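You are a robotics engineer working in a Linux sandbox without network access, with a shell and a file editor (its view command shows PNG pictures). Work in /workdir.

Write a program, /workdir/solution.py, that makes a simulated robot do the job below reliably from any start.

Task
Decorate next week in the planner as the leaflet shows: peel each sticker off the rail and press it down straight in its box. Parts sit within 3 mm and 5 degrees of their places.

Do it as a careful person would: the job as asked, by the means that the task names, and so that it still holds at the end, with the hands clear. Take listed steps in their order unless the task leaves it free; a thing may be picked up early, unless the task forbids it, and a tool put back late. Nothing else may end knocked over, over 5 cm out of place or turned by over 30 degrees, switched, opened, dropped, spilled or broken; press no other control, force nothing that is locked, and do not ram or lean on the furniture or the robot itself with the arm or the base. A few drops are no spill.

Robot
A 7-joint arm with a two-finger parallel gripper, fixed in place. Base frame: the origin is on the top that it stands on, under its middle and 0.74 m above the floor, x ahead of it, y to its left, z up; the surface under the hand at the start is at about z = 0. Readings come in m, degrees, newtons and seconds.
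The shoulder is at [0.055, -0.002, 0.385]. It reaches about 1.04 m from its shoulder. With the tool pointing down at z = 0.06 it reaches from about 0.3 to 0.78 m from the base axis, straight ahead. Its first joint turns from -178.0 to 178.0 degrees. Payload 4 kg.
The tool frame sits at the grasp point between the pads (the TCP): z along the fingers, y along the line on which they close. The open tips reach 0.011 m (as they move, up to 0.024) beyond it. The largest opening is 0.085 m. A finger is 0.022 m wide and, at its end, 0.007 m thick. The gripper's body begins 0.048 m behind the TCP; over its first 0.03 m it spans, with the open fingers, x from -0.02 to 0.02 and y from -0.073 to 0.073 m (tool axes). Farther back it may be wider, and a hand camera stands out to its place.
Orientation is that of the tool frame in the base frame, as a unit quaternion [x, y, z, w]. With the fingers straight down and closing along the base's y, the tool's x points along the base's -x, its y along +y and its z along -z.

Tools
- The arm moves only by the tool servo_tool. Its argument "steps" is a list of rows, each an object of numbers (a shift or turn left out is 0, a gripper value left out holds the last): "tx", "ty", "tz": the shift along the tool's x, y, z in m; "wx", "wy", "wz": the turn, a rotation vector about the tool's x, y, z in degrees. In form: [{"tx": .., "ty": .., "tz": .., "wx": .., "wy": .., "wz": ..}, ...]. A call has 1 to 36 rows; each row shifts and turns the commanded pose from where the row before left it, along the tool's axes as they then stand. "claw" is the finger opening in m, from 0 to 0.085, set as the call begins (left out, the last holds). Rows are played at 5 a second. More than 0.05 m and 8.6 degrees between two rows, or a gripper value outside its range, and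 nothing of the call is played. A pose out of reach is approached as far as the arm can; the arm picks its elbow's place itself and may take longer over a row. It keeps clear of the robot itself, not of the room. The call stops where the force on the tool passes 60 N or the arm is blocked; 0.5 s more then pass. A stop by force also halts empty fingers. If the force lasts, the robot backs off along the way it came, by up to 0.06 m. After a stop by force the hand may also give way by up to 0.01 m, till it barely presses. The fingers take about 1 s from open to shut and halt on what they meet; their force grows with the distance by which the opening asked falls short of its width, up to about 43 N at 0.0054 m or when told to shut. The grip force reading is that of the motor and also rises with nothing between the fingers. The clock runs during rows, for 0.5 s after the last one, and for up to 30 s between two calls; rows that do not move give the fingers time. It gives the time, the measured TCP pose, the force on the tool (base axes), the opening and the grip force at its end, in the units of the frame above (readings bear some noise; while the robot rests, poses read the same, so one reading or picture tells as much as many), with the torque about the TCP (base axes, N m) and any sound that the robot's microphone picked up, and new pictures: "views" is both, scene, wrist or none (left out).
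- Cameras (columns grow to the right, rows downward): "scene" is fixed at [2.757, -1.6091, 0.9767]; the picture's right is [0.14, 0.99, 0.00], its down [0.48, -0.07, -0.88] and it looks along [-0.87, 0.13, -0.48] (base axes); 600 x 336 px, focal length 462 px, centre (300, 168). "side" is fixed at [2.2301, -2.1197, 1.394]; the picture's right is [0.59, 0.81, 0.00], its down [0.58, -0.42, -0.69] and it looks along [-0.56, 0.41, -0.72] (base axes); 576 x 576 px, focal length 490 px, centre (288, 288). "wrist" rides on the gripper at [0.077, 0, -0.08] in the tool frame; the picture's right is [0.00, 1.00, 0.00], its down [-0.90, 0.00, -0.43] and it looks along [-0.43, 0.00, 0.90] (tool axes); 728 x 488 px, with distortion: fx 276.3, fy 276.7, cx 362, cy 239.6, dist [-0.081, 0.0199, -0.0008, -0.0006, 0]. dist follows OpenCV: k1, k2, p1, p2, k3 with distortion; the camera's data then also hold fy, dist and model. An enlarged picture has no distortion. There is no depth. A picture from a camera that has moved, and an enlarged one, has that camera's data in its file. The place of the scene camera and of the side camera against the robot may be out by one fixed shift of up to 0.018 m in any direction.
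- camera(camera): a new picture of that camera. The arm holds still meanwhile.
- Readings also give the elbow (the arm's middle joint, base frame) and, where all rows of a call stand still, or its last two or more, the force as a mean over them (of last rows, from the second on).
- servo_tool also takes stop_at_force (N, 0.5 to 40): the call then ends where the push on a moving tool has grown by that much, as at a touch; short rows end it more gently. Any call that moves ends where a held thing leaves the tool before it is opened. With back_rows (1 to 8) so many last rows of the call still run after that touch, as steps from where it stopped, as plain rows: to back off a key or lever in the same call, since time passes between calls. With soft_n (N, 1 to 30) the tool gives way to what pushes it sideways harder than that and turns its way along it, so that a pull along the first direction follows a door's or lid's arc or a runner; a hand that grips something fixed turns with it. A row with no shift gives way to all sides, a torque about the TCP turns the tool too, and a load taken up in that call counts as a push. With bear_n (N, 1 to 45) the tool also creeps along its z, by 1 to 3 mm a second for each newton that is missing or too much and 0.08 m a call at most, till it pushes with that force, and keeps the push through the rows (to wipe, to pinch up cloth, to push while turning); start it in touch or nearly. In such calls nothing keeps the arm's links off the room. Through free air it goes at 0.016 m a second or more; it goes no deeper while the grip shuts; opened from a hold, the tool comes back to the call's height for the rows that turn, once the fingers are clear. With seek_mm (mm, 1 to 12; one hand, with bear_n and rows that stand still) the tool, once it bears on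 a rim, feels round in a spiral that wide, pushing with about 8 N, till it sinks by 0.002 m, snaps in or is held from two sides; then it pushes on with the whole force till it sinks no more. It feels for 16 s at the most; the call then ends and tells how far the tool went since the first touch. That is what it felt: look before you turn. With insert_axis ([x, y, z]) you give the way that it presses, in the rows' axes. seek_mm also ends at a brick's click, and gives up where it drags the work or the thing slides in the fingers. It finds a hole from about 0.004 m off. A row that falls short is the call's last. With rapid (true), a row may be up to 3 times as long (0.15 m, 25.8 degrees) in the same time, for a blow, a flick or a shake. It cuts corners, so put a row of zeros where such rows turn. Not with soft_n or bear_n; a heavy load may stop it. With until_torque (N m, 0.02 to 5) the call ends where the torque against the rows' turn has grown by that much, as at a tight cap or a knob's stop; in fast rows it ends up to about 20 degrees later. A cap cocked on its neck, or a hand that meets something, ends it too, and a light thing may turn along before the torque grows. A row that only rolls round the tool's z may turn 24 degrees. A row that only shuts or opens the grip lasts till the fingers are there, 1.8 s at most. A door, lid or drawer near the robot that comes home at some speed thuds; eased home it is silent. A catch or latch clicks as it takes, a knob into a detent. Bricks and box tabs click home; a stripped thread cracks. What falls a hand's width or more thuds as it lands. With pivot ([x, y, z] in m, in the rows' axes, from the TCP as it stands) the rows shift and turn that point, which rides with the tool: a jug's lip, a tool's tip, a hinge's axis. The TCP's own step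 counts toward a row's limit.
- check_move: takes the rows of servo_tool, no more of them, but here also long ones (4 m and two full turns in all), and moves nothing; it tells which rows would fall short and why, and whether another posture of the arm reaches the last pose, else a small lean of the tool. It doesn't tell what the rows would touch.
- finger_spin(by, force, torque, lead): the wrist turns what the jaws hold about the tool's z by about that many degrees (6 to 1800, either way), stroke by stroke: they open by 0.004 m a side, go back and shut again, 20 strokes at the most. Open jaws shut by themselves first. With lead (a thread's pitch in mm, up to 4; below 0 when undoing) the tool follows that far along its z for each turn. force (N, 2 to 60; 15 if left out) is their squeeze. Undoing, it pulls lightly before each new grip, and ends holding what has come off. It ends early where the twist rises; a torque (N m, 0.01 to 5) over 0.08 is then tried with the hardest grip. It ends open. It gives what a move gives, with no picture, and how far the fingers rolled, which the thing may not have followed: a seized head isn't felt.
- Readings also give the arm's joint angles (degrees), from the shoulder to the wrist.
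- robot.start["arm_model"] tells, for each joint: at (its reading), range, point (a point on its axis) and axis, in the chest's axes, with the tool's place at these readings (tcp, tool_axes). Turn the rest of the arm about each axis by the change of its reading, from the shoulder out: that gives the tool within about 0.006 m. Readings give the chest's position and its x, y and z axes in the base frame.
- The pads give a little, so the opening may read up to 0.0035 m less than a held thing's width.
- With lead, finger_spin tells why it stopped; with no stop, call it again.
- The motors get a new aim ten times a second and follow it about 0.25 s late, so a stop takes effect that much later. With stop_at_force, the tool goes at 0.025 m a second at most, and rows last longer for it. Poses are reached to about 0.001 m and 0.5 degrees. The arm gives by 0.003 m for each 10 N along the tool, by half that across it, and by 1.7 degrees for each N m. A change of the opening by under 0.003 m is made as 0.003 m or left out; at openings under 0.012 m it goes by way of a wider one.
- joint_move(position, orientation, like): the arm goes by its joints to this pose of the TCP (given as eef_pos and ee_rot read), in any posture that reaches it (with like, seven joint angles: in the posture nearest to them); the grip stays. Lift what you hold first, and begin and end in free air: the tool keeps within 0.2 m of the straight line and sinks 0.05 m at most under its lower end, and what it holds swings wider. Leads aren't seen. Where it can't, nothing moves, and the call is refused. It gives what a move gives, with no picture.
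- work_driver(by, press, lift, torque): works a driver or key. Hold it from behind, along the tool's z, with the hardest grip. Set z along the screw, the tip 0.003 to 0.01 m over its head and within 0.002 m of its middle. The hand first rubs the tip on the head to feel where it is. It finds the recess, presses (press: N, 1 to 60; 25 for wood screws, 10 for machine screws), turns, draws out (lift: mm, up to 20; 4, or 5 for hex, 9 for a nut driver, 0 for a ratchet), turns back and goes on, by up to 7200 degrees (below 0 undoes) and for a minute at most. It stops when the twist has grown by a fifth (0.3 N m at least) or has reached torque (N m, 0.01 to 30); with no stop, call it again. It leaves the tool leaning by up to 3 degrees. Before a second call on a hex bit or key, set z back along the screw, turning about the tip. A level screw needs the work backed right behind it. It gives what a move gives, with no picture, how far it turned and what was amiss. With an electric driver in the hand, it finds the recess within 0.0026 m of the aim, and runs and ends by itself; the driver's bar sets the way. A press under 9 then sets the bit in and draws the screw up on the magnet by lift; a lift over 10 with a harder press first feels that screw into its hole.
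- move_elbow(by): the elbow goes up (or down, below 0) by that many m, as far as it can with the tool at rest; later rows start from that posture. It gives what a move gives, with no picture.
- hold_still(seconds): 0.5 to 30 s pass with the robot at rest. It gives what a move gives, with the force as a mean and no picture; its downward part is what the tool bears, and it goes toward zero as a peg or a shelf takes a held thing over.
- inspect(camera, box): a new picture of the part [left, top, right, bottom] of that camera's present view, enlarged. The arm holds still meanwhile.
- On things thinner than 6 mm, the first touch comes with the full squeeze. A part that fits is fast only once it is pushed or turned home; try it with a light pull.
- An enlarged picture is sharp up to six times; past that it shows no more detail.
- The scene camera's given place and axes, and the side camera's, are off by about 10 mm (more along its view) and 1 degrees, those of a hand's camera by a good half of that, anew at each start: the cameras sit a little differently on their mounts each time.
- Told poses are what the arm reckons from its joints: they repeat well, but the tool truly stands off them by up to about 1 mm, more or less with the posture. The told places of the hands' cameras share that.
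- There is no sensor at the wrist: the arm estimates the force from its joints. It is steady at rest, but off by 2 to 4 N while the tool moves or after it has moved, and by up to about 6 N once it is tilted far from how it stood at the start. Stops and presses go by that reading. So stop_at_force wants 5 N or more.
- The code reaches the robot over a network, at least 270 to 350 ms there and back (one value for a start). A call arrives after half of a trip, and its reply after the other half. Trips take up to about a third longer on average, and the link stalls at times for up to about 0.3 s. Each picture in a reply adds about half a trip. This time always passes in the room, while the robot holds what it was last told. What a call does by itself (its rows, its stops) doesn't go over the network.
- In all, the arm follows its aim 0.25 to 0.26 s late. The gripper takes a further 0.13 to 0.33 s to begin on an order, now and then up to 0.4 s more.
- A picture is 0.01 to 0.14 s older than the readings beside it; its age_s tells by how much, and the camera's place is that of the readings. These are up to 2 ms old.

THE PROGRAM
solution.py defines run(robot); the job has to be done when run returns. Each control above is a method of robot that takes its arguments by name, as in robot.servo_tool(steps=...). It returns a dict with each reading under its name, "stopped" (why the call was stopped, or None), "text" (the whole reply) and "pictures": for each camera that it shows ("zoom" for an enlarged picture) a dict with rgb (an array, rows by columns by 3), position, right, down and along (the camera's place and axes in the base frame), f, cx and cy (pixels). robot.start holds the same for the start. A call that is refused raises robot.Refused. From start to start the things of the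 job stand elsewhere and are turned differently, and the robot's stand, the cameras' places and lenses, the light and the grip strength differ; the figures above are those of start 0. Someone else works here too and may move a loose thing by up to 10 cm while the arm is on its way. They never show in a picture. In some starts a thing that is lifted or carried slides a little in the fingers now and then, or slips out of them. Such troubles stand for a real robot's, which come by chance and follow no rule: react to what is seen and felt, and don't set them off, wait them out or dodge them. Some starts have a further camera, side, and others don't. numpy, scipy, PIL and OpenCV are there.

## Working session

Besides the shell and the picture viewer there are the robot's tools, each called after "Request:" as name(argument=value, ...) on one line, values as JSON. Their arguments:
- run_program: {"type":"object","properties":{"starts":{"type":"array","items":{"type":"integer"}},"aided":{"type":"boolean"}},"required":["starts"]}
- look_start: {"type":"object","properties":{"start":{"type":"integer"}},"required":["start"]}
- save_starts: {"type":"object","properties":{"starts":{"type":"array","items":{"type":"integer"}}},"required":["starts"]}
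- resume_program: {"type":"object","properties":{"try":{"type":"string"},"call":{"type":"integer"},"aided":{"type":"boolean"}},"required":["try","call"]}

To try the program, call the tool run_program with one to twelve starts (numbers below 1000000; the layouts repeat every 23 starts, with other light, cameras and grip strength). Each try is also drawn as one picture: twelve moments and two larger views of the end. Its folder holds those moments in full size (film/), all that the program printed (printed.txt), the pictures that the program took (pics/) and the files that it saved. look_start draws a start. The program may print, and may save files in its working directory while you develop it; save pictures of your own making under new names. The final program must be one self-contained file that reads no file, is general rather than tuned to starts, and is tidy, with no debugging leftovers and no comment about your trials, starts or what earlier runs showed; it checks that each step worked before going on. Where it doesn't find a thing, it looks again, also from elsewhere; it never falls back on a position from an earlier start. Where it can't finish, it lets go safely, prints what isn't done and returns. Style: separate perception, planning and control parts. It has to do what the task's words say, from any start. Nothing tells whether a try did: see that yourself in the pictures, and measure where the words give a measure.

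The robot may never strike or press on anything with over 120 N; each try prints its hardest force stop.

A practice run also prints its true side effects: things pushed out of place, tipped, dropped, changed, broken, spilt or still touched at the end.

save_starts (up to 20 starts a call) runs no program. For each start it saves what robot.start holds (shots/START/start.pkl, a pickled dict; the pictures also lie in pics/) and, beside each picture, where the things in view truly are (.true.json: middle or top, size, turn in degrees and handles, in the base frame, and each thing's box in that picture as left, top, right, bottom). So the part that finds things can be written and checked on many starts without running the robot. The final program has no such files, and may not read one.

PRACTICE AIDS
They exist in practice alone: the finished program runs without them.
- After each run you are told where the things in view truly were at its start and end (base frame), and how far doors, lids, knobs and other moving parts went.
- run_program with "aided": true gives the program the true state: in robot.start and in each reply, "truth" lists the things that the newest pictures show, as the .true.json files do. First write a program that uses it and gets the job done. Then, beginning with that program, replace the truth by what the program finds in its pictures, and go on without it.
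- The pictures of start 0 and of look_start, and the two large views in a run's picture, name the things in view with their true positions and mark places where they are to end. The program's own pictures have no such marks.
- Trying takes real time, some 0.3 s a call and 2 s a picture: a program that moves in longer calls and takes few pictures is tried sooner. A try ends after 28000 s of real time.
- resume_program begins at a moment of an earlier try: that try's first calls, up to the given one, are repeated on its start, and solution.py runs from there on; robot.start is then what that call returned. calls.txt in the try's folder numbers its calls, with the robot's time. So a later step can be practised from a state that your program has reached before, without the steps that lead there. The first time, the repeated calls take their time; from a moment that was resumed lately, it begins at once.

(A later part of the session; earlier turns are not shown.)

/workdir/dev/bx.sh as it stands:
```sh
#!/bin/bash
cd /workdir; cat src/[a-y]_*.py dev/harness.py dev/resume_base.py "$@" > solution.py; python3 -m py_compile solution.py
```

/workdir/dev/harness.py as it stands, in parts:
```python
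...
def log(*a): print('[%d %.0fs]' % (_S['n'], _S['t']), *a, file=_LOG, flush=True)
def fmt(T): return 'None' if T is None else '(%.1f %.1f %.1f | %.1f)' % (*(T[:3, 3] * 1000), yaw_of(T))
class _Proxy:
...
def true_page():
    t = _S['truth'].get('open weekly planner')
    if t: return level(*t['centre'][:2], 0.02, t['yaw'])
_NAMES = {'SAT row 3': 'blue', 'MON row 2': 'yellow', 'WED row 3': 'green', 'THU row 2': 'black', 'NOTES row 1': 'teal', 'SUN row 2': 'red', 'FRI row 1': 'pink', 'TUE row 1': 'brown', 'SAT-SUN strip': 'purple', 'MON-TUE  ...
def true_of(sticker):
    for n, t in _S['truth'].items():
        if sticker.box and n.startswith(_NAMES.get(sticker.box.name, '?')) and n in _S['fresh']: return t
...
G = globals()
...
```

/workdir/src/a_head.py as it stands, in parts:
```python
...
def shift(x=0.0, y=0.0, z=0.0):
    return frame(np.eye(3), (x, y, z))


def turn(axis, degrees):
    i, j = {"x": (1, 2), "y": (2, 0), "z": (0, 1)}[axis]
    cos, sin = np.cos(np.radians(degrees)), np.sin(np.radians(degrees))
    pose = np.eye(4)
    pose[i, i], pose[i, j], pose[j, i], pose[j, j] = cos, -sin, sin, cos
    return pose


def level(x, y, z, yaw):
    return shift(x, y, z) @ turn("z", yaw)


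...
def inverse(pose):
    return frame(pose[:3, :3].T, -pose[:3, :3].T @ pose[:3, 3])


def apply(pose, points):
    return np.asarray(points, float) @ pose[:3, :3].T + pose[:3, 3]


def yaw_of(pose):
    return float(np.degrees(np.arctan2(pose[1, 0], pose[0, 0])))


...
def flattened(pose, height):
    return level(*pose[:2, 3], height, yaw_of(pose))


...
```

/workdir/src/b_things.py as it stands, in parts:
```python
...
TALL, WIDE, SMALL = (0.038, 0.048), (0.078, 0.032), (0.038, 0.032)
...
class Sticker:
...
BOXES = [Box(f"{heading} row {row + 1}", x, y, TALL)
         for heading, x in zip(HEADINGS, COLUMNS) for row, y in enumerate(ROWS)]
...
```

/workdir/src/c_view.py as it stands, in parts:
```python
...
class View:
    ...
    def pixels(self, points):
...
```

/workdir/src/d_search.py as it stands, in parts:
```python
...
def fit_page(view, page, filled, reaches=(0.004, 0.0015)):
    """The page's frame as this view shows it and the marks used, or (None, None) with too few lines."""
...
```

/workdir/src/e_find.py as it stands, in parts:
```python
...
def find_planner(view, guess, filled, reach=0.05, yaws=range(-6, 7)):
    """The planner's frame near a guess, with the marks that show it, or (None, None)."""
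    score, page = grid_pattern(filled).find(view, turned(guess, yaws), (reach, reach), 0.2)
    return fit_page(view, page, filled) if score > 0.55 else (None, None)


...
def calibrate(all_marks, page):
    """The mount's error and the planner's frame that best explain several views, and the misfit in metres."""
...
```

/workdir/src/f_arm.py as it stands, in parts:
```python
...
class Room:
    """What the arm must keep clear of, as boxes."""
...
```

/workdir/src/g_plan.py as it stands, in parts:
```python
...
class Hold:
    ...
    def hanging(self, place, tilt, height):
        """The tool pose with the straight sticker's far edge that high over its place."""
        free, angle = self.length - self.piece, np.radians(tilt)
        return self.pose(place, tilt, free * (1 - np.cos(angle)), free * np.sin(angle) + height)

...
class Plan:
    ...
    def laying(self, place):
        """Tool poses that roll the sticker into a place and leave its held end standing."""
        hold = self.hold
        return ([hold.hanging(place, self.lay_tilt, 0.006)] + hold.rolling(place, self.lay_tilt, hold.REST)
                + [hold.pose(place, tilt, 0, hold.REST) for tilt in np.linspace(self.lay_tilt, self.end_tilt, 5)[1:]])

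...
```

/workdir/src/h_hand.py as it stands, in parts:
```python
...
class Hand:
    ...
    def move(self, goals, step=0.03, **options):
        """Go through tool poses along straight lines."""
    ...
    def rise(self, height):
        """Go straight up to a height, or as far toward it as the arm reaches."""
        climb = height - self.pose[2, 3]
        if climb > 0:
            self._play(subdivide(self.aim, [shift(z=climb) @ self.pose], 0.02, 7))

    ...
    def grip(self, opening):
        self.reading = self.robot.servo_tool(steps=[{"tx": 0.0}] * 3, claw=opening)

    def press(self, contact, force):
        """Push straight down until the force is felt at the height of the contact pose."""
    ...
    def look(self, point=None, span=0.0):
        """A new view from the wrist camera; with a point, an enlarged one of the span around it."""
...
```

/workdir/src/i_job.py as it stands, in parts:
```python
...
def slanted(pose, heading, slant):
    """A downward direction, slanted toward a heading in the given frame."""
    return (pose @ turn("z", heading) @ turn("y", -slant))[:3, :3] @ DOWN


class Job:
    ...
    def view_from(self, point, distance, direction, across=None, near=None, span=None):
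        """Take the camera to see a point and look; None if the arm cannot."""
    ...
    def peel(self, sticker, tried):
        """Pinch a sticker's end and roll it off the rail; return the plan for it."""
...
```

```bash
cd /workdir; cat > dev/lg.sh <<'EOF'
#!/bin/bash
sed -n '/=====/,$p' $1/log.txt | grep -v "still True\|peeled gap\|guess\| planner (\|presses\|tcp err\|\] rail \|assign" | sed 's/tilt /t/; s/ tcp \[.*//; s/^\[\([0-9]*\) [0-9]*s\]/\1/; s/-0\.0\b/0/g; s/\b0\.0\b/0/g; s/\.0\b//g; s/\. / /g; s/\.\]/]/g; s/ tilts / /; s/VARIANT //' | awk '/lies/{if(p~/lies/){p=$0;next}} {p=$0;print}' | cut -c1-140
EOF
chmod +x dev/lg.sh; dev/lg.sh runs/022_start1 | head -120
```

```text
21 ===== blue real 72
21 plan 0/-60 side -1 35/65/88 [ 39  83   0  48 -86 -59 111]
26 on rail (-316.6 164.5 59 | 0)
39 laid  0.70 (0.5 0 0 | 0) TRUE (0 7.7 9 | 0) t4 z [20 38] page (-0.4 0.3 0.2 | 0.1) n111
39 C
42 open TRUE (-1 -0.3 1 | 0) t1 z [20 21]
43 away TRUE (-1 -0.3 1 | 0) t1 z [20 21]
48 lies  0.93 (-0.7 0.2 0 | -0.4) TRUE (-1 -0.3 1 | 0) t1 z [20 21] page (0.5 0.1 -0.4 | 0) n53
56 ===== yellow real 227
56 plan 0/-50 side -1 35/65/88 [ 44  80   0  49  80  67 -63]
59 on rail None
59 TROUBLE it is not where it was on the rail
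62 spot (531.8 403.4 21.1 | 179.9) true (530 402 20 | 180)
68 ===== green real 265
68 plan 0/-30 side -1 35/65/88 [ 52  75   0  52  57  84 -59]
71 on rail (-92.5 164.6 59 | 0)
82 laid  0.80 (-1 1.3 0 | -0.4) TRUE (-1 8.7 8 | 0) t2 z [20 37] page (-0.2 0.2 0.2 | 0) n62
86 laid  0.73 (1 -0.8 0 | 0.8) TRUE (1 6.7 8 | 0) t0 z [20 36] page (-0.1 0.6 0.2 | 0) n63
90 laid  0.73 (0.7 -0.5 0 | -0.8) TRUE (1 6.7 8 | -1) t0 z [20 36] page (0 0.5 0.1 | 0) n62
90 D
93 away TRUE (1 -14.3 8 | -1) t15 z [20 37]
99 lies  0.57 (0.7 -7.2 0 | -0.4) TRUE (1 -16.3 1 | -1) t2 z [20 22] page (0.5 0.6 -0.1 | 0) n64
107 ===== black real 499
107 plan 0/-19 side -1 35/65/88 [ 53  76   0  48  46  93 -57]
110 on rail (-31.5 165 59 | 0)
121 laid  0.84 (-0.3 0.5 0 | 2) TRUE (-1 7.7 8 | 0) t0 z [20 36] page (-0.4 0.6 0 | 0) n42
125 laid  0.85 (0.5 -1 0 | -2) TRUE (1 5.7 8 | -2) t0 z [20 36] page (0.2 1.4 0.1 | 0.1) n39
129 laid  0.84 (-0.5 -0.5 0 | 0.4) TRUE (0 6.7 8 | 0) t0 z [20 36] page (0.2 1.5 0 | 0.2) n39
129 D
132 away TRUE (0 -1.3 0 | 0) t0 z [20 21]
136 lies  0.94 (-0.7 -0.8 0 | -0.4) TRUE (0 -1.3 0 | 0) t0 z [20 21] page (0.5 1.4 -0.2 | 0.2) n58
144 ===== teal real 995
144 plan 0/-30 side -1 35/65/88 [ 62  68   0  73  52  82 -74]
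147 on rail (29.5 164.8 59 | 0)
160 laid  0.81 (0.2 0.3 0 | 0) TRUE (0.5 6.7 8 | 0) t0 z [20 36] page (-0.1 1.2 0.4 | 0.2) n17
160 C
163 open TRUE (0.5 -0.3 0 | 0) t0 z [20 20]
164 away TRUE (0.5 -0.3 0 | 0) t0 z [20 20]
168 lies  0.93 (0.3 0 0 | 0) TRUE (0.5 -0.3 0 | 0) t0 z [20 20] page (0 0.9 0.4 | 0.1) n46
176 ===== red real 1127
176 plan 0/-8 side -1 35/65/88 [ 58  71   0  57  33  97 -64]
179 on rail (90.7 164.5 59 | 0)
190 laid  0.90 (-0.7 2.3 0 | -0.8) TRUE (-0.5 9.7 8 | 0) t0 z [20 36] page (0.3 1.7 -0.3 | 0.1) n47
194 laid  0.88 (-0.2 -1.3 0 | 0.8) TRUE (-1.5 5.7 8 | 1) t0 z [20 36] page (0.7 1.3 -0.3 | 0.1) n46
198 laid  0.88 (-0.3 0.5 0 | -0.4) TRUE (-0.5 8.7 8 | 0) t0 z [20 36] page (0.6 1 -0.5 | 0) n47
198 C
201 open TRUE (-2.5 6.7 0 | 1) t0 z [20 20]
202 away TRUE (-2.5 6.7 0 | 1) t0 z [20 20]
206 lies  0.98 (-2.7 6.5 0 | 0.8) TRUE (-2.5 6.7 0 | 1) t0 z [20 20] page (0.6 0.8 -0.2 | 0) n31
214 ===== pink real 1383
214 plan 0/0 side -1 35/65/88 [ 68  66   0  73  18  94 -76]
217 on rail (253.2 164.8 59 | 0)
228 laid  0.70 (0.5 0.2 0 | 0) TRUE (0.5 7.7 9 | 0) t3 z [20 37] page (0.3 0.9 0 | 0) n33
228 C
231 open TRUE (0.5 0.7 0 | 0) t0 z [20 20]
232 away TRUE (0.5 0.7 0 | 0) t0 z [20 20]
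236 lies  0.88 (0.5 0.7 0 | 0) TRUE (0.5 0.7 0 | 0) t0 z [20 20] page (0.3 0.3 0.1 | -0.1) n46
244 ===== brown real 1942
244 plan 0/-15 side -1 35/65/88 [ 82  63   0  84  21  88 -86]
247 on rail (314.7 165 59 | 0)
258 laid  0.80 (-0.5 0 0 | 0) TRUE (-0.5 7.7 9 | 0) t4 z [20 37] page (-0.4 0.2 0.4 | 0) n41
258 A
261 open TRUE (0.5 8.7 3 | -1) t0 z [20 26]
263 away TRUE (0.5 7.7 1 | -1) t0 z [20 21]
267 lies  0.90 (0.8 8 0 | -0.8) TRUE (0.5 7.7 1 | -1) t0 z [20 21] page (-0.2 0.3 0.1 | 0) n55
275 ===== yellow real 2126
275 plan 0/-50 side -1 35/65/88 [ 44  81   0  46  79  68 -61]
278 on rail None
278 TROUBLE it is not where it was on the rail
281 spot (532 403.4 21 | 179.9) true (530 402 20 | 180)
287 ===== purple real 2168
287 plan 90/8 side 1 35/65/88 [ 43  58   0  99 -71 -44 -57]
290 on rail (-173.8 163.3 59 | 0)
304 laid  0.91 (7.2 1.3 0 | 1.2) TRUE (-13.8 -0.4 13 | 0) t0 z [20 46] page None
309 laid  0.95 (-2.8 -1.2 0 | -2) TRUE (-28.5 -5.2 15 | -3) t6 z [20 49] page None
313 laid  0.95 (0.7 1.2 0 | 0.4) TRUE (-26.4 -3.3 14 | -1) t3 z [20 48] page None
317 laid  0.89 (0.5 -0.5 0 | 0.4) TRUE (-26.5 -5.3 13 | -1) t0 z [20 46] page None
317 C
320 open TRUE (-11.5 -4.8 15 | -1) t22 z [20 49]
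321 away TRUE (-11.5 -4.8 15 | -1) t22 z [20 49]
326 REFUSED joint_move it found no way there; nothing moved
328 REFUSED joint_move it found no way there; nothing moved
330 REFUSED joint_move it found no way there; nothing moved
331 TROUBLE the sticker for SAT-SUN strip stays in the fingers
331 end real 2489
```

```bash
cd /workdir; dev/lg.sh runs/022_start16 | grep -v "spot\|on rail (" | head -100
```

```text
23 ===== blue real 92
23 plan 0/-19 side -1 26/65/88 [-23  64   1 135 127 -54  98]
23 TROUBLE there is no free way for the arm
32 ===== yellow real 119
32 plan 0/-23 side -1 35/65/88 [-13  55   0 125 131 -58  75]
32 TROUBLE there is no free way for the arm
41 ===== green real 145
41 plan 0/0 side 1 35/65/88 [-15  54   0 118 -69  58  81]
56 laid  0.82 (0 -1 0 | -0.4) TRUE (0 5.7 8 | 0) t0 z [20 36] page (0.8 0.6 0.3 | 0.1) n47
56 D
59 away TRUE (0 -1.3 0 | 0) t0 z [20 20]
63 lies  0.88 (0 -1.2 0 | 0) TRUE (0 -1.3 0 | 0) t0 z [20 20] page (0.8 0.5 0 | 0) n61
71 ===== black real 268
71 plan 0/0 side 1 35/65/88 [-13  56   0 107 -66  61  71]
85 laid  0.87 (-1 1.2 0 | -0.8) TRUE (-1 7.7 8 | 0) t0 z [20 36] page (0.8 0.7 0.2 | 0) n51
89 laid  0.86 (0.8 -1 0 | 0.4) TRUE (1 5.7 8 | 0) t0 z [20 36] page (0.8 0.5 -0.1 | 0) n51
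93 laid  0.87 (0.3 -1.5 0 | 0.8) TRUE (0 5.7 8 | 0) t0 z [20 36] page (0.7 0.5 0.1 | 0) n51
97 laid  0.86 (-0.5 0.3 0 | -0.4) TRUE (0 6.7 8 | -1) t0 z [20 36] page (0.6 0.6 0.3 | 0) n51
97 A
100 open TRUE (-1 3.7 8 | 0) t5 z [20 36]
102 away TRUE (-1 -0.3 0 | 0) t0 z [20 20]
108 lies  0.92 (-1 0 0 | -0.4) TRUE (-1 -0.3 0 | 0) t0 z [20 20] page (0.8 0.6 0 | 0) n58
116 ===== teal real 535
116 plan 0/-15 side -1 35/65/88 [ -9  65   0  76 131 -79  45]
132 laid  0.83 (0.5 -0.5 0 | 0) TRUE (0.5 6.7 8 | 0) t0 z [20 36] page (0.4 -0.7 0.3 | 0.1) n18
132 D
135 away TRUE (-0.5 -13.3 7 | -1) t16 z [20 35]
137 TROUBLE there is no free way for the arm
146 lies  0.93 (-0.7 -13.2 0 | -1.2) TRUE (-0.5 -13.3 2 | 0) t5 z [20 24] page (-0.9 -0.6 0.1 | 0) n30
154 ===== red real 698
154 plan 0/0 side 1 35/65/88 [-10  63   0  81 -60  68  51]
170 laid  0.88 (0 -1.5 0 | 0) TRUE (0.5 6.7 8 | 0) t0 z [20 36] page (-0.5 0.2 -0.1 | 0) n21
174 laid  0.88 (-0.2 -1.7 0 | -0.8) TRUE (0.8 3.8 8 | -1) t0 z [20 36] page (-0.4 1.7 0.1 | 0.4) n20
178 laid  0.88 (0 -0.3 0 | 0) TRUE (0.8 6.8 8 | 0) t0 z [20 36] page (-0.4 2 -0.1 | 0.5) n21
178 D
181 away TRUE (0.5 0.7 1 | 1) t1 z [20 21]
185 lies  0.94 (0.2 -0.5 0 | 0) TRUE (0.5 0.7 1 | 1) t1 z [20 21] page (-0.6 1.4 -0.1 | 0.2) n54
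193 ===== pink real 1230
193 plan 0/8 side 1 35/65/88 [ -8  75   0  48 -61  70  33]
207 laid  0.75 (-0.5 0.3 0 | -0.8) TRUE (-0.5 7.7 8 | 0) t0 z [20 36] page (-0.6 0.9 0 | 0.2) n46
207 D
210 away TRUE (-0.5 0.7 0 | 0) t0 z [20 20]
214 lies  0.85 (-0.2 0 0 | -0.4) TRUE (-0.5 0.7 0 | 0) t0 z [20 20] page (-1 0.8 0.2 | 0.2) n55
222 ===== brown real 1371
222 plan 0/15 side 1 35/65/88 [ -8  79   0  38 -63  67  29]
236 laid  0.81 (0.4 2.3 0 | 0) TRUE (-0.5 8.7 8 | 0) t0 z [20 36] page (-0.5 0.1 -0.1 | 0.3) n43
240 laid  0.76 (-1 -1.8 0 | -0.8) TRUE (-0.3 6.2 8 | -1) t0 z [20 36] page (-0.5 -0.3 0.2 | 0.4) n41
244 laid  0.76 (0 0 0 | 0.4) TRUE (-0.5 6.7 8 | 1) t0 z [20 36] page (-0.8 0 0 | 0.3) n42
244 D
247 away TRUE (-0.4 0.2 0 | 0) t0 z [20 21]
255 lies  0.85 (-0.2 -0.5 0 | 0.8) TRUE (-0.4 0.2 0 | 0) t0 z [20 21] page (-1.1 -0.5 -0.1 | 0.4) n49
263 ===== blue real 2630
263 plan 0/-19 side -1 26/65/88 [-24  64   1 135 127 -53  97]
263 TROUBLE there is no free way for the arm
270 ===== yellow real 2655
270 plan 0/-23 side -1 35/65/88 [ -14   55    0  125  -49   58 -104]
286 laid  0.84 (1 0.3 0 | 0) TRUE (0.3 7.9 8 | -1) t0 z [20 36] page (-0.5 -1.1 0.2 | 0.2) n19
286 B
288 open TRUE (0.2 4.9 8 | -1) t5 z [20 36]
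290 away TRUE (0.2 0.9 0 | -1) t0 z [20 20]
294 lies  0.96 (0.7 0.8 0 | -0.8) TRUE (0.2 0.9 0 | -1) t0 z [20 20] page (-0.4 -1.3 0.1 | 0.2) n32
302 ===== purple real 3705
302 plan None None
302 TROUBLE the arm has no way to carry it
309 ===== orange real 3728
309 plan -90/-44 side 1 35/65/88 [  -8   62    0  111 -119   62   57]
330 laid  0.01 None TRUE (-5.9 -1.2 23 | -1) t60 z [20 65] page None
332 TROUBLE it is not seen in its box
339 plan -90/-44 side 1 35/65/88 [-47  46   0 117 -54  58  15]
345 laid  0.86 (-3.2 2.2 0 | 0) TRUE (8.2 -0.4 13 | 0) t0 z [20 47] page None
349 laid  0.86 (-1 0.5 0 | -0.4) TRUE (14.7 -3.1 13 | 0) t0 z [20 46] page None
349 D
352 away TRUE (-2.3 4.9 2 | 11) t5 z [20 23]
356 lies  0.95 (-3.5 5.7 0 | 10.4) TRUE (-2.3 4.9 2 | 11) t5 z [20 23] page (-2.5 -0.9 0.2 | -0.6) n68
366 ===== blue real 4066
366 plan 0/-19 side -1 26/65/88 [-24  64   1 135 127 -53  98]
366 TROUBLE there is no free way for the arm
373 ===== purple real 4089
373 plan None None
373 TROUBLE the arm has no way to carry it
379 ===== blue real 4108
379 plan 0/-19 side -1 26/65/88 [-24  64   1 135 126 -53  98]
379 TROUBLE there is no free way for the arm
385 ===== purple real 4126
385 plan None None
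385 TROUBLE the arm has no way to carry it
391 ===== purple real 4143
391 plan None None
391 TROUBLE the arm has no way to carry it
397 end real 4163
```

```bash
cd /workdir
cat >> dev/resume_base.py <<'EOF'
import os
def my_index(tag):
    os.makedirs('/workdir/tmp', exist_ok=True)
    for k in range(99):
        try: os.mkdir('/workdir/tmp/%s_%d' % (tag, k)); return k
        except FileExistsError: pass
def quick_survey(job):
    """truth-based start for mechanics experiments"""
    h = job.hand; P = true_page()
    if P is None:
        t = _S['truth']['sticker board']; P = level(*t['centre'][:2], 0.02, t['yaw']) @ shift(0, -0.042)
    h.rise(0.42); job.page = P
    marks = []
    for i in range(3):
        v = job.view_from(P[:3, 3], 0.26, slanted(P, 120 * i, 25), (P @ turn('z', 80 * i))[:3, 0]); marks.append(find_planner(v, P, [])[1])
    h.mount.values, job.page, _ = calibrate([m for m in marks if m], P)
    BX = {b.name: b for b in BOXES}
    SX = dict(blue=-0.316, yellow=-0.255, purple=-0.1738, green=-0.0926, black=-0.0316, teal=0.0294, red=0.0904, orange=0.1716, pink=0.2528, brown=0.3138)
    S = {n: Sticker(BX[b].size, shift(SX[n], 0.164 if BX[b].size == TALL else 0.1625, 0.059), None, BX[b]) for b, n in _NAMES.items()}
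    job.on_rail = list(S.values())
    G['colour_gap'] = lambda a, b: 0.0
    return S
def probe(job, s, tag, ref, part=None):
    h = job.hand; v = h.look()
    pg = find_planner(v, job.track, job.filled + [s.box], 0.006, [-1, 0, 1])[0]
    if pg is None: pg = fit_page(v, job.track, job.filled + [s.box])[0]
    if pg is not None: job.track = flattened(pg, job.page[2, 3])
    B = job.page @ s.box.place
    t = true_of(s)
    tr = '' if t is None else 'st %s t%g z%d-%d' % (fmt(inverse(B) @ level(*t['centre'], t['yaw'])), t['tilt'], t['foot_top_z'][0] * 1000 - 19.5, t['foot_top_z'][1] * 1000 - 19.5)
    e = None if pg is None else inverse(B) @ pg @ s.box.place
    log(tag, 'box', 'None' if e is None else '%.1f %.1f %.1f' % (e[0, 3] * 1000, e[1, 3] * 1000, yaw_of(e)), 'tcp-ref', np.round(B[:3, :3].T @ (h.pose - ref)[:3, 3] * 1000, 1), tr, h.opening)
    c = np.round(v.pixels(apply(h.pose, (0, 0, 0.024)))).astype(int)
    im = v.rgb[max(c[1] - 90, 0):c[1] + 90, c[0] - 120:c[0] + 120, ::-1].astype(np.uint8)
    cv2.imwrite('s%03d_%s.png' % (_S['n'], tag), cv2.resize(im, None, fx=2, fy=2, interpolation=cv2.INTER_CUBIC))
EOF
cat > dev/e2.py <<'EOF'
def run(robot):
    robot = _Proxy(robot); job = Job(robot); h = job.hand; k = my_index('e2'); log('EXP', k)
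    S = quick_survey(job); s = S['black']; job.track = job.page
    plan = job.peel(s, []); hold = plan.hold; B = job.page @ s.box.place
    def mv(x, y, z=0): return shift(*(B[:3, :3] @ (x / 1000, y / 1000, z / 1000)))
    h.move([hold.hanging(B, 65, 0.08)], 0.045)
    path = plan.laying(B); h.move(path[:2]); probe(job, s, 'touch', path[1])
    ramp = [(1, 0), (0, -0.8), (0, 0.8), (0, 0)][k % 4]
    for i, p in enumerate(path[2:]):
        D = mv(ramp[0] * (i + 1), ramp[1] * (i + 1))
        h.move([D @ p], 0.003); probe(job, s, 'p%d' % i, p)
    P = path[-1]
    if k % 4 < 3:
        h.press(h.aim, 10); probe(job, s, 'press', P); Q = h.aim
        h.move([mv(0, 0, 1) @ Q]); probe(job, s, 'up1', P)
        for x, y in ((2, 0), (4, 0), (4, -2), (4, -4), (4, -2), (4, 0)):
            h.move([mv(x, y, 1) @ Q]); probe(job, s, 'drag%d_%d' % (x, y), P)
    else:
        for x, y in ((0, -2), (0, -4), (0, -8), (0, -4), (0, 0), (0, 4), (0, 0)):
            h.move([mv(x, y, 0) @ P]); probe(job, s, 'drag%d_%d' % (x, y), P)
    for w in (0.005, 0.007, 0.009, 0.013):
        h.grip(w); probe(job, s, 'open%d' % (w * 1000), P)
EOF
dev/bx.sh dev/e2.py
```

```text
(no output)
```

Request:
run_program(starts=[5,28,51,74], aided=true)

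```text
start 5: the program crashed; ended at 26 s after 12 calls; force stops 0; side effects: none; picture: runs/023_start5/film.png
truly, at the start (base frame, m): blue dotted sticker middle [0.204, -0.188, 0.079], turned 0.0 degrees; yellow sunflower sticker middle [0.265, -0.188, 0.079], turned 0.0 degrees; purple garland sticker middle [0.346, -0.19, 0.079], turned 0.0 degrees; green gingham sticker middle [0.427, -0.188, 0.079], turned 0.0 degrees; black night-flower sticker middle [0.488, -0.188, 0.079], turned 0.0 degrees; teal checklist sticker middle [0.549, -0.188, 0.079], turned 0.0 degrees; red pinstripe sticker middle [0.61, -0.188, 0.079], turned 0.0 degrees; orange striped sticker middle [0.692, -0.19, 0.079], turned 0.0 degrees; pink paw-print sticker middle [0.773, -0.188, 0.079], turned 0.0 degrees; brown leopard sticker middle [0.834, -0.188, 0.079], turned 0.0 degrees; layout leaflet middle [0.543, -0.003, 0.133], turned -3.0 degrees; sticker board middle [0.52, -0.31, 0.04], turned 0.0 degrees; open weekly planner middle [0.52, -0.352, 0.024], turned 0.0 degrees
truly, at the end (base frame, m): blue dotted sticker middle [0.204, -0.188, 0.079], turned 0.0 degrees; yellow sunflower sticker middle [0.265, -0.188, 0.079], turned 0.0 degrees; purple garland sticker middle [0.346, -0.19, 0.079], turned 0.0 degrees; green gingham sticker middle [0.427, -0.188, 0.079], turned 0.0 degrees; black night-flower sticker middle [0.488, -0.188, 0.079], turned 0.0 degrees; teal checklist sticker middle [0.549, -0.188, 0.079], turned 0.0 degrees; red pinstripe sticker middle [0.61, -0.188, 0.079], turned 0.0 degrees; orange striped sticker middle [0.692, -0.19, 0.079], turned 0.0 degrees; pink paw-print sticker middle [0.773, -0.188, 0.079], turned 0.0 degrees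; brown leopard sticker middle [0.834, -0.188, 0.079], turned 0.0 degrees; sticker board middle [0.52, -0.31, 0.04], turned 0.0 degrees; open weekly planner middle [0.52, -0.352, 0.024], turned 0.0 degrees; layout leaflet middle [0.543, -0.003, 0.133], turned -3.0 degrees
Traceback (most recent call last):
  File "solution.py", line 1555, in run
    plan = job.peel(s, []); hold = plan.hold; B = job.page @ s.box.place
  File "solution.py", line 1455, in g
    r = f(*a, **k)
  File "solution.py", line 1272, in peel
    source, look = find_on_rail(view, self.page, sticker) if view else (None, None)
                   ~~~~~~~~~~~~^^^^^^^^^^^^^^^^^^^^^^^^^^
  File "solution.py", line 1456, in g
    if after: after(r, *a, **k)
              ~~~~~^^^^^^^^^^^^
  File "solution.py", line 1478, in <lambda>
    wrap(G, 'find_on_rail', lambda r, v, p, s: (log('on rail', fmt(None if r[0] is None else inverse(p) @ r[0])), keep(v, 'onrail', page=p, sticker=sd(s))))
                                                                                                                                                    ~~^^^
  File "solution.py", line 1468, in sd
    def sd(s): return dict(size=s.size, place=s.place, look=s.look.astype(np.float16), box=s.box and s.box.name)
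                                                            ^^^^^^^^^^^^^
AttributeError: 'NoneType' object has no attribute 'astype'

start 28: the program crashed; ended at 26 s after 12 calls; force stops 0; side effects: none; picture: runs/023_start28/film.png
truly, at the start (base frame, m): blue dotted sticker middle [0.204, -0.188, 0.079], turned 0.0 degrees; yellow sunflower sticker middle [0.265, -0.188, 0.079], turned 0.0 degrees; purple garland sticker middle [0.346, -0.19, 0.079], turned 0.0 degrees; green gingham sticker middle [0.427, -0.188, 0.079], turned 0.0 degrees; black night-flower sticker middle [0.488, -0.188, 0.079], turned 0.0 degrees; teal checklist sticker middle [0.549, -0.188, 0.079], turned 0.0 degrees; red pinstripe sticker middle [0.61, -0.188, 0.079], turned 0.0 degrees; orange striped sticker middle [0.692, -0.19, 0.079], turned 0.0 degrees; pink paw-print sticker middle [0.773, -0.188, 0.079], turned 0.0 degrees; brown leopard sticker middle [0.834, -0.188, 0.079], turned 0.0 degrees; layout leaflet middle [0.543, -0.003, 0.133], turned -3.0 degrees; sticker board middle [0.52, -0.31, 0.04], turned 0.0 degrees; open weekly planner middle [0.52, -0.352, 0.024], turned 0.0 degrees
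truly, at the end (base frame, m): blue dotted sticker middle [0.204, -0.188, 0.079], turned 0.0 degrees; yellow sunflower sticker middle [0.265, -0.188, 0.079], turned 0.0 degrees; purple garland sticker middle [0.346, -0.19, 0.079], turned 0.0 degrees; green gingham sticker middle [0.427, -0.188, 0.079], turned 0.0 degrees; black night-flower sticker middle [0.488, -0.188, 0.079], turned 0.0 degrees; teal checklist sticker middle [0.549, -0.188, 0.079], turned 0.0 degrees; red pinstripe sticker middle [0.61, -0.188, 0.079], turned 0.0 degrees; orange striped sticker middle [0.692, -0.19, 0.079], turned 0.0 degrees; pink paw-print sticker middle [0.773, -0.188, 0.079], turned 0.0 degrees; brown leopard sticker middle [0.834, -0.188, 0.079], turned 0.0 degrees; sticker board middle [0.52, -0.31, 0.04], turned 0.0 degrees; open weekly planner middle [0.52, -0.352, 0.024], turned 0.0 degrees; layout leaflet middle [0.543, -0.003, 0.133], turned -3.0 degrees
Traceback (most recent call last):
  File "solution.py", line 1555, in run
    plan = job.peel(s, []); hold = plan.hold; B = job.page @ s.box.place
  File "solution.py", line 1455, in g
    r = f(*a, **k)
  File "solution.py", line 1272, in peel
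    source, look = find_on_rail(view, self.page, sticker) if view else (None, None)
                   ~~~~~~~~~~~~^^^^^^^^^^^^^^^^^^^^^^^^^^
  File "solution.py", line 1456, in g
    if after: after(r, *a, **k)
              ~~~~~^^^^^^^^^^^^
  File "solution.py", line 1478, in <lambda>
    wrap(G, 'find_on_rail', lambda r, v, p, s: (log('on rail', fmt(None if r[0] is None else inverse(p) @ r[0])), keep(v, 'onrail', page=p, sticker=sd(s))))
                                                                                                                                                    ~~^^^
  File "solution.py", line 1468, in sd
    def sd(s): return dict(size=s.size, place=s.place, look=s.look.astype(np.float16), box=s.box and s.box.name)
                                                            ^^^^^^^^^^^^^
AttributeError: 'NoneType' object has no attribute 'astype'

start 51: the program crashed; ended at 26 s after 12 calls; force stops 0; side effects: none; picture: runs/023_start51/film.png
truly, at the start (base frame, m): blue dotted sticker middle [0.204, -0.188, 0.079], turned 0.0 degrees; yellow sunflower sticker middle [0.265, -0.188, 0.079], turned 0.0 degrees; purple garland sticker middle [0.346, -0.19, 0.079], turned 0.0 degrees; green gingham sticker middle [0.427, -0.188, 0.079], turned 0.0 degrees; black night-flower sticker middle [0.488, -0.188, 0.079], turned 0.0 degrees; teal checklist sticker middle [0.549, -0.188, 0.079], turned 0.0 degrees; red pinstripe sticker middle [0.61, -0.188, 0.079], turned 0.0 degrees; orange striped sticker middle [0.692, -0.19, 0.079], turned 0.0 degrees; pink paw-print sticker middle [0.773, -0.188, 0.079], turned 0.0 degrees; brown leopard sticker middle [0.834, -0.188, 0.079], turned 0.0 degrees; layout leaflet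 middle [0.543, -0.003, 0.133], turned -3.0 degrees; sticker board middle [0.52, -0.31, 0.04], turned 0.0 degrees; open weekly planner middle [0.52, -0.352, 0.024], turned 0.0 degrees
truly, at the end (base frame, m): blue dotted sticker middle [0.204, -0.188, 0.079], turned 0.0 degrees; yellow sunflower sticker middle [0.265, -0.188, 0.079], turned 0.0 degrees; purple garland sticker middle [0.346, -0.19, 0.079], turned 0.0 degrees; green gingham sticker middle [0.427, -0.188, 0.079], turned 0.0 degrees; black night-flower sticker middle [0.488, -0.188, 0.079], turned 0.0 degrees; teal checklist sticker middle [0.549, -0.188, 0.079], turned 0.0 degrees; red pinstripe sticker middle [0.61, -0.188, 0.079], turned 0.0 degrees; orange striped sticker middle [0.692, -0.19, 0.079], turned 0.0 degrees; pink paw-print sticker middle [0.773, -0.188, 0.079], turned 0.0 degrees; brown leopard sticker middle [0.834, -0.188, 0.079], turned 0.0 degrees; sticker board middle [0.52, -0.31, 0.04], turned 0.0 degrees; open weekly planner middle [0.52, -0.352, 0.024], turned 0.0 degrees; layout leaflet middle [0.543, -0.003, 0.133], turned -3.0 degrees
Traceback (most recent call last):
  File "solution.py", line 1555, in run
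    plan = job.peel(s, []); hold = plan.hold; B = job.page @ s.box.place
  File "solution.py", line 1455, in g
    r = f(*a, **k)
  File "solution.py", line 1272, in peel
    source, look = find_on_rail(view, self.page, sticker) if view else (None, None)
                   ~~~~~~~~~~~~^^^^^^^^^^^^^^^^^^^^^^^^^^
  File "solution.py", line 1456, in g
    if after: after(r, *a, **k)
              ~~~~~^^^^^^^^^^^^
  File "solution.py", line 1478, in <lambda>
    wrap(G, 'find_on_rail', lambda r, v, p, s: (log('on rail', fmt(None if r[0] is None else inverse(p) @ r[0])), keep(v, 'onrail', page=p, sticker=sd(s))))
                                                                                                                                                    ~~^^^
  File "solution.py", line 1468, in sd
    def sd(s): return dict(size=s.size, place=s.place, look=s.look.astype(np.float16), box=s.box and s.box.name)
                                                            ^^^^^^^^^^^^^
AttributeError: 'NoneType' object has no attribute 'astype'

start 74: the program crashed; ended at 24 s after 11 calls; force stops 0; side effects: none; picture: runs/023_start74/film.png
truly, at the start (base frame, m): blue dotted sticker middle [0.204, -0.188, 0.079], turned 0.0 degrees; yellow sunflower sticker middle [0.265, -0.188, 0.079], turned 0.0 degrees; purple garland sticker middle [0.346, -0.19, 0.079], turned 0.0 degrees; green gingham sticker middle [0.427, -0.188, 0.079], turned 0.0 degrees; black night-flower sticker middle [0.488, -0.188, 0.079], turned 0.0 degrees; teal checklist sticker middle [0.549, -0.188, 0.079], turned 0.0 degrees; red pinstripe sticker middle [0.61, -0.188, 0.079], turned 0.0 degrees; orange striped sticker middle [0.692, -0.19, 0.079], turned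 0.0 degrees; pink paw-print sticker middle [0.773, -0.188, 0.079], turned 0.0 degrees; brown leopard sticker middle [0.834, -0.188, 0.079], turned 0.0 degrees; open weekly planner middle [0.52, -0.352, 0.024], turned 0.0 degrees; sticker board middle [0.52, -0.31, 0.04], turned 0.0 degrees
truly, at the end (base frame, m): blue dotted sticker middle [0.204, -0.188, 0.079], turned 0.0 degrees; yellow sunflower sticker middle [0.265, -0.188, 0.079], turned 0.0 degrees; purple garland sticker middle [0.346, -0.19, 0.079], turned 0.0 degrees; green gingham sticker middle [0.427, -0.188, 0.079], turned 0.0 degrees; black night-flower sticker middle [0.488, -0.188, 0.079], turned 0.0 degrees; teal checklist sticker middle [0.549, -0.188, 0.079], turned 0.0 degrees; red pinstripe sticker middle [0.61, -0.188, 0.079], turned 0.0 degrees; orange striped sticker middle [0.692, -0.19, 0.079], turned 0.0 degrees; pink paw-print sticker middle [0.773, -0.188, 0.079], turned 0.0 degrees; brown leopard sticker middle [0.834, -0.188, 0.079], turned 0.0 degrees; sticker board middle [0.52, -0.31, 0.04], turned 0.0 degrees; open weekly planner middle [0.52, -0.352, 0.024], turned 0.0 degrees; layout leaflet middle [0.543, -0.003, 0.133], turned -3.0 degrees
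Traceback (most recent call last):
  File "solution.py", line 1555, in run
    plan = job.peel(s, []); hold = plan.hold; B = job.page @ s.box.place
  File "solution.py", line 1455, in g
    r = f(*a, **k)
  File "solution.py", line 1272, in peel
    source, look = find_on_rail(view, self.page, sticker) if view else (None, None)
                   ~~~~~~~~~~~~^^^^^^^^^^^^^^^^^^^^^^^^^^
  File "solution.py", line 1456, in g
    if after: after(r, *a, **k)
              ~~~~~^^^^^^^^^^^^
  File "solution.py", line 1478, in <lambda>
    wrap(G, 'find_on_rail', lambda r, v, p, s: (log('on rail', fmt(None if r[0] is None else inverse(p) @ r[0])), keep(v, 'onrail', page=p, sticker=sd(s))))
                                                                                                                                                    ~~^^^
  File "solution.py", line 1468, in sd
    def sd(s): return dict(size=s.size, place=s.place, look=s.look.astype(np.float16), box=s.box and s.box.name)
                                                            ^^^^^^^^^^^^^
AttributeError: 'NoneType' object has no attribute 'astype'
```

```bash
cd /workdir; for d in $(ls -d runs/* | tail -4); do echo $d; grep -v " planner (\|=====\|on rail\|still\|peeled\|calib" $d/log.txt | sed 's/^\[[0-9]* [0-9]*s\] //; s/-0\.0\b/0/g; s/\b0\.0\b/0/g; s/\.0\b//g; s/  */ /g; s/ 0.000[45]$//; s/tcp-ref //; s/ st / /'; done
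```

```text
runs/023_start28
EXP 2
plan 0/8 side 1 tilts 35/65/88 [-53. 69. 0. 63. -37. 92. 63.]
runs/023_start5
EXP 3
plan 0/8 side 1 tilts 35/65/88 [-52. 69. 0. 63. -37. 92. 63.]
runs/023_start51
EXP 0
 planner None None
plan 0/8 side 1 tilts 35/65/88 [-53. 69. 0. 63. -38. 91. 62.]
runs/023_start74
EXP 1
plan 0/8 side 1 tilts 35/65/88 [-52. 69. 0. 63. -37. 92. 63.]
```

```bash
cd /workdir; sed -i 's/0.059), None, BX\[b\])/0.059), np.zeros((3, 3, 3)), BX[b])/' dev/resume_base.py; cat > dev/tail.py <<'EOF'

_run2 = run
def run(robot):
    try: _run2(robot)
    except Exception: log(traceback.format_exc()[-700:]); print('EXC')
    log('end real %.0f' % (_time.time() - _S['t0']))
EOF
sed -i 's/"$@" >/"$@" dev\/tail.py >/' dev/bx.sh; rm -rf tmp/e2_*; dev/bx.sh dev/e2.py; cat > dev/pl.sh <<'EOF'
#!/bin/bash
cd /workdir; for d in $(ls -d runs/* | tail -$1); do echo $d; grep -v " planner \|=====\|on rail\|still\|peeled\|calib" $d/log.txt | sed 's/^\[[0-9]* [0-9]*s\] //; s/-0\.0\b/0/g; s/\b0\.0\b/0/g; s/\.0\b//g; s/  */ /g; s/ 0.000[45]$//; s/tcp-ref //; s/ st / /; s/\. / /g; s/\.\]/]/; s/\[ /[/'; done
EOF
chmod +x dev/pl.sh
```

```text
(no output)
```

Request:
run_program(starts=[5,28,51,74], aided=true)

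```text
start 5: the program ran to its end; ended at 95 s after 74 calls; force stops 0; side effects: week black is still touched; picture: runs/024_start5/film.png
truly, at the start (base frame, m): blue dotted sticker middle [0.204, -0.188, 0.079], turned 0.0 degrees; yellow sunflower sticker middle [0.265, -0.188, 0.079], turned 0.0 degrees; purple garland sticker middle [0.346, -0.19, 0.079], turned 0.0 degrees; green gingham sticker middle [0.427, -0.188, 0.079], turned 0.0 degrees; black night-flower sticker middle [0.488, -0.188, 0.079], turned 0.0 degrees; teal checklist sticker middle [0.549, -0.188, 0.079], turned 0.0 degrees; red pinstripe sticker middle [0.61, -0.188, 0.079], turned 0.0 degrees; orange striped sticker middle [0.692, -0.19, 0.079], turned 0.0 degrees; pink paw-print sticker middle [0.773, -0.188, 0.079], turned 0.0 degrees; brown leopard sticker middle [0.834, -0.188, 0.079], turned 0.0 degrees; layout leaflet middle [0.543, -0.003, 0.133], turned -3.0 degrees; sticker board middle [0.52, -0.31, 0.04], turned 0.0 degrees; open weekly planner middle [0.52, -0.352, 0.024], turned 0.0 degrees
truly, at the end (base frame, m): blue dotted sticker middle [0.204, -0.188, 0.079], turned 0.0 degrees; yellow sunflower sticker middle [0.265, -0.188, 0.079], turned 0.0 degrees; purple garland sticker middle [0.346, -0.19, 0.079], turned 0.0 degrees; green gingham sticker middle [0.427, -0.188, 0.079], turned 0.0 degrees; black night-flower sticker middle [0.565, -0.344, 0.031], turned 0.0 degrees; teal checklist sticker middle [0.549, -0.188, 0.079], turned 0.0 degrees; red pinstripe sticker middle [0.61, -0.188, 0.079], turned 0.0 degrees; orange striped sticker middle [0.692, -0.19, 0.079], turned 0.0 degrees; pink paw-print sticker middle [0.773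, -0.188, 0.079], turned 0.0 degrees; brown leopard sticker middle [0.834, -0.189, 0.079], turned 0.0 degrees; open weekly planner middle [0.52, -0.352, 0.024], turned 0.0 degrees; sticker board middle [0.52, -0.31, 0.04], turned 0.0 degrees; layout leaflet middle [0.543, -0.003, 0.133], turned -3.0 degrees

start 28: the program ran to its end; ended at 96 s after 75 calls; force stops 0; side effects: week black is still touched; picture: runs/024_start28/film.png
truly, at the start (base frame, m): blue dotted sticker middle [0.204, -0.188, 0.079], turned 0.0 degrees; yellow sunflower sticker middle [0.265, -0.188, 0.079], turned 0.0 degrees; purple garland sticker middle [0.346, -0.19, 0.079], turned 0.0 degrees; green gingham sticker middle [0.427, -0.188, 0.079], turned 0.0 degrees; black night-flower sticker middle [0.488, -0.188, 0.079], turned 0.0 degrees; teal checklist sticker middle [0.549, -0.188, 0.079], turned 0.0 degrees; red pinstripe sticker middle [0.61, -0.188, 0.079], turned 0.0 degrees; orange striped sticker middle [0.692, -0.19, 0.079], turned 0.0 degrees; pink paw-print sticker middle [0.773, -0.188, 0.079], turned 0.0 degrees; brown leopard sticker middle [0.834, -0.188, 0.079], turned 0.0 degrees; layout leaflet middle [0.543, -0.003, 0.133], turned -3.0 degrees; sticker board middle [0.52, -0.31, 0.04], turned 0.0 degrees; open weekly planner middle [0.52, -0.352, 0.024], turned 0.0 degrees
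truly, at the end (base frame, m): blue dotted sticker middle [0.204, -0.188, 0.079], turned 0.0 degrees; yellow sunflower sticker middle [0.265, -0.188, 0.079], turned 0.0 degrees; purple garland sticker middle [0.346, -0.19, 0.079], turned 0.0 degrees; green gingham sticker middle [0.427, -0.188, 0.079], turned 0.0 degrees; black night-flower sticker middle [0.58, -0.335, 0.027], turned 0.0 degrees; teal checklist sticker middle [0.549, -0.188, 0.079], turned 0.0 degrees; red pinstripe sticker middle [0.61, -0.188, 0.079], turned 0.0 degrees; orange striped sticker middle [0.692, -0.19, 0.079], turned 0.0 degrees; pink paw-print sticker middle [0.773, -0.188, 0.079], turned 0.0 degrees; brown leopard sticker middle [0.834, -0.189, 0.079], turned 0.0 degrees; open weekly planner middle [0.52, -0.352, 0.024], turned 0.0 degrees; sticker board middle [0.52, -0.31, 0.04], turned 0.0 degrees; layout leaflet middle [0.543, -0.003, 0.133], turned -3.0 degrees

start 51: the program ran to its end; ended at 100 s after 77 calls; force stops 0; side effects: week black is still touched; picture: runs/024_start51/film.png
truly, at the start (base frame, m): blue dotted sticker middle [0.204, -0.188, 0.079], turned 0.0 degrees; yellow sunflower sticker middle [0.265, -0.188, 0.079], turned 0.0 degrees; purple garland sticker middle [0.346, -0.19, 0.079], turned 0.0 degrees; green gingham sticker middle [0.427, -0.188, 0.079], turned 0.0 degrees; black night-flower sticker middle [0.488, -0.188, 0.079], turned 0.0 degrees; teal checklist sticker middle [0.549, -0.188, 0.079], turned 0.0 degrees; red pinstripe sticker middle [0.61, -0.188, 0.079], turned 0.0 degrees; orange striped sticker middle [0.692, -0.19, 0.079], turned 0.0 degrees; pink paw-print sticker middle [0.773, -0.188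, 0.079], turned 0.0 degrees; brown leopard sticker middle [0.834, -0.188, 0.079], turned 0.0 degrees; layout leaflet middle [0.543, -0.003, 0.133], turned -3.0 degrees; sticker board middle [0.52, -0.31, 0.04], turned 0.0 degrees; open weekly planner middle [0.52, -0.352, 0.024], turned 0.0 degrees
truly, at the end (base frame, m): blue dotted sticker middle [0.204, -0.188, 0.079], turned 0.0 degrees; yellow sunflower sticker middle [0.265, -0.188, 0.079], turned 0.0 degrees; purple garland sticker middle [0.346, -0.19, 0.079], turned 0.0 degrees; green gingham sticker middle [0.427, -0.188, 0.079], turned 0.0 degrees; black night-flower sticker middle [0.563, -0.34, 0.03], turned 0.0 degrees; teal checklist sticker middle [0.549, -0.188, 0.079], turned 0.0 degrees; red pinstripe sticker middle [0.61, -0.188, 0.079], turned 0.0 degrees; orange striped sticker middle [0.692, -0.19, 0.079], turned 0.0 degrees; pink paw-print sticker middle [0.773, -0.189, 0.079], turned 0.0 degrees; brown leopard sticker middle [0.834, -0.189, 0.079], turned 0.0 degrees; open weekly planner middle [0.519, -0.364, 0.024], turned -1.0 degrees; sticker board middle [0.52, -0.31, 0.04], turned 0.0 degrees; layout leaflet middle [0.543, -0.003, 0.133], turned -3.0 degrees

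start 74: the program ran to its end; ended at 88 s after 67 calls; force stops 0; side effects: week black is still touched; picture: runs/024_start74/film.png
truly, at the start (base frame, m): blue dotted sticker middle [0.204, -0.188, 0.079], turned 0.0 degrees; yellow sunflower sticker middle [0.265, -0.188, 0.079], turned 0.0 degrees; purple garland sticker middle [0.346, -0.19, 0.079], turned 0.0 degrees; green gingham sticker middle [0.427, -0.188, 0.079], turned 0.0 degrees; black night-flower sticker middle [0.488, -0.188, 0.079], turned 0.0 degrees; teal checklist sticker middle [0.549, -0.188, 0.079], turned 0.0 degrees; red pinstripe sticker middle [0.61, -0.188, 0.079], turned 0.0 degrees; orange striped sticker middle [0.692, -0.19, 0.079], turned 0.0 degrees; pink paw-print sticker middle [0.773, -0.188, 0.079], turned 0.0 degrees; brown leopard sticker middle [0.834, -0.188, 0.079], turned 0.0 degrees; open weekly planner middle [0.52, -0.352, 0.024], turned 0.0 degrees; sticker board middle [0.52, -0.31, 0.04], turned 0.0 degrees
truly, at the end (base frame, m): blue dotted sticker middle [0.204, -0.188, 0.079], turned 0.0 degrees; yellow sunflower sticker middle [0.265, -0.188, 0.079], turned 0.0 degrees; purple garland sticker middle [0.346, -0.19, 0.079], turned 0.0 degrees; green gingham sticker middle [0.427, -0.188, 0.079], turned 0.0 degrees; black night-flower sticker middle [0.568, -0.319, 0.028], turned 0.0 degrees; teal checklist sticker middle [0.549, -0.188, 0.079], turned 0.0 degrees; red pinstripe sticker middle [0.61, -0.188, 0.079], turned 0.0 degrees; orange striped sticker middle [0.692, -0.19, 0.079], turned 0.0 degrees; pink paw-print sticker middle [0.773, -0.188, 0.079], turned 0.0 degrees; brown leopard sticker middle [0.834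, -0.188, 0.079], turned 0.0 degrees; open weekly planner middle [0.52, -0.352, 0.024], turned 0.0 degrees; sticker board middle [0.52, -0.31, 0.04], turned 0.0 degrees; layout leaflet middle [0.543, -0.003, 0.133], turned -3.0 degrees; album board middle [0.67, 0.01, -0.161], turned 0.0 degrees
EXC
```

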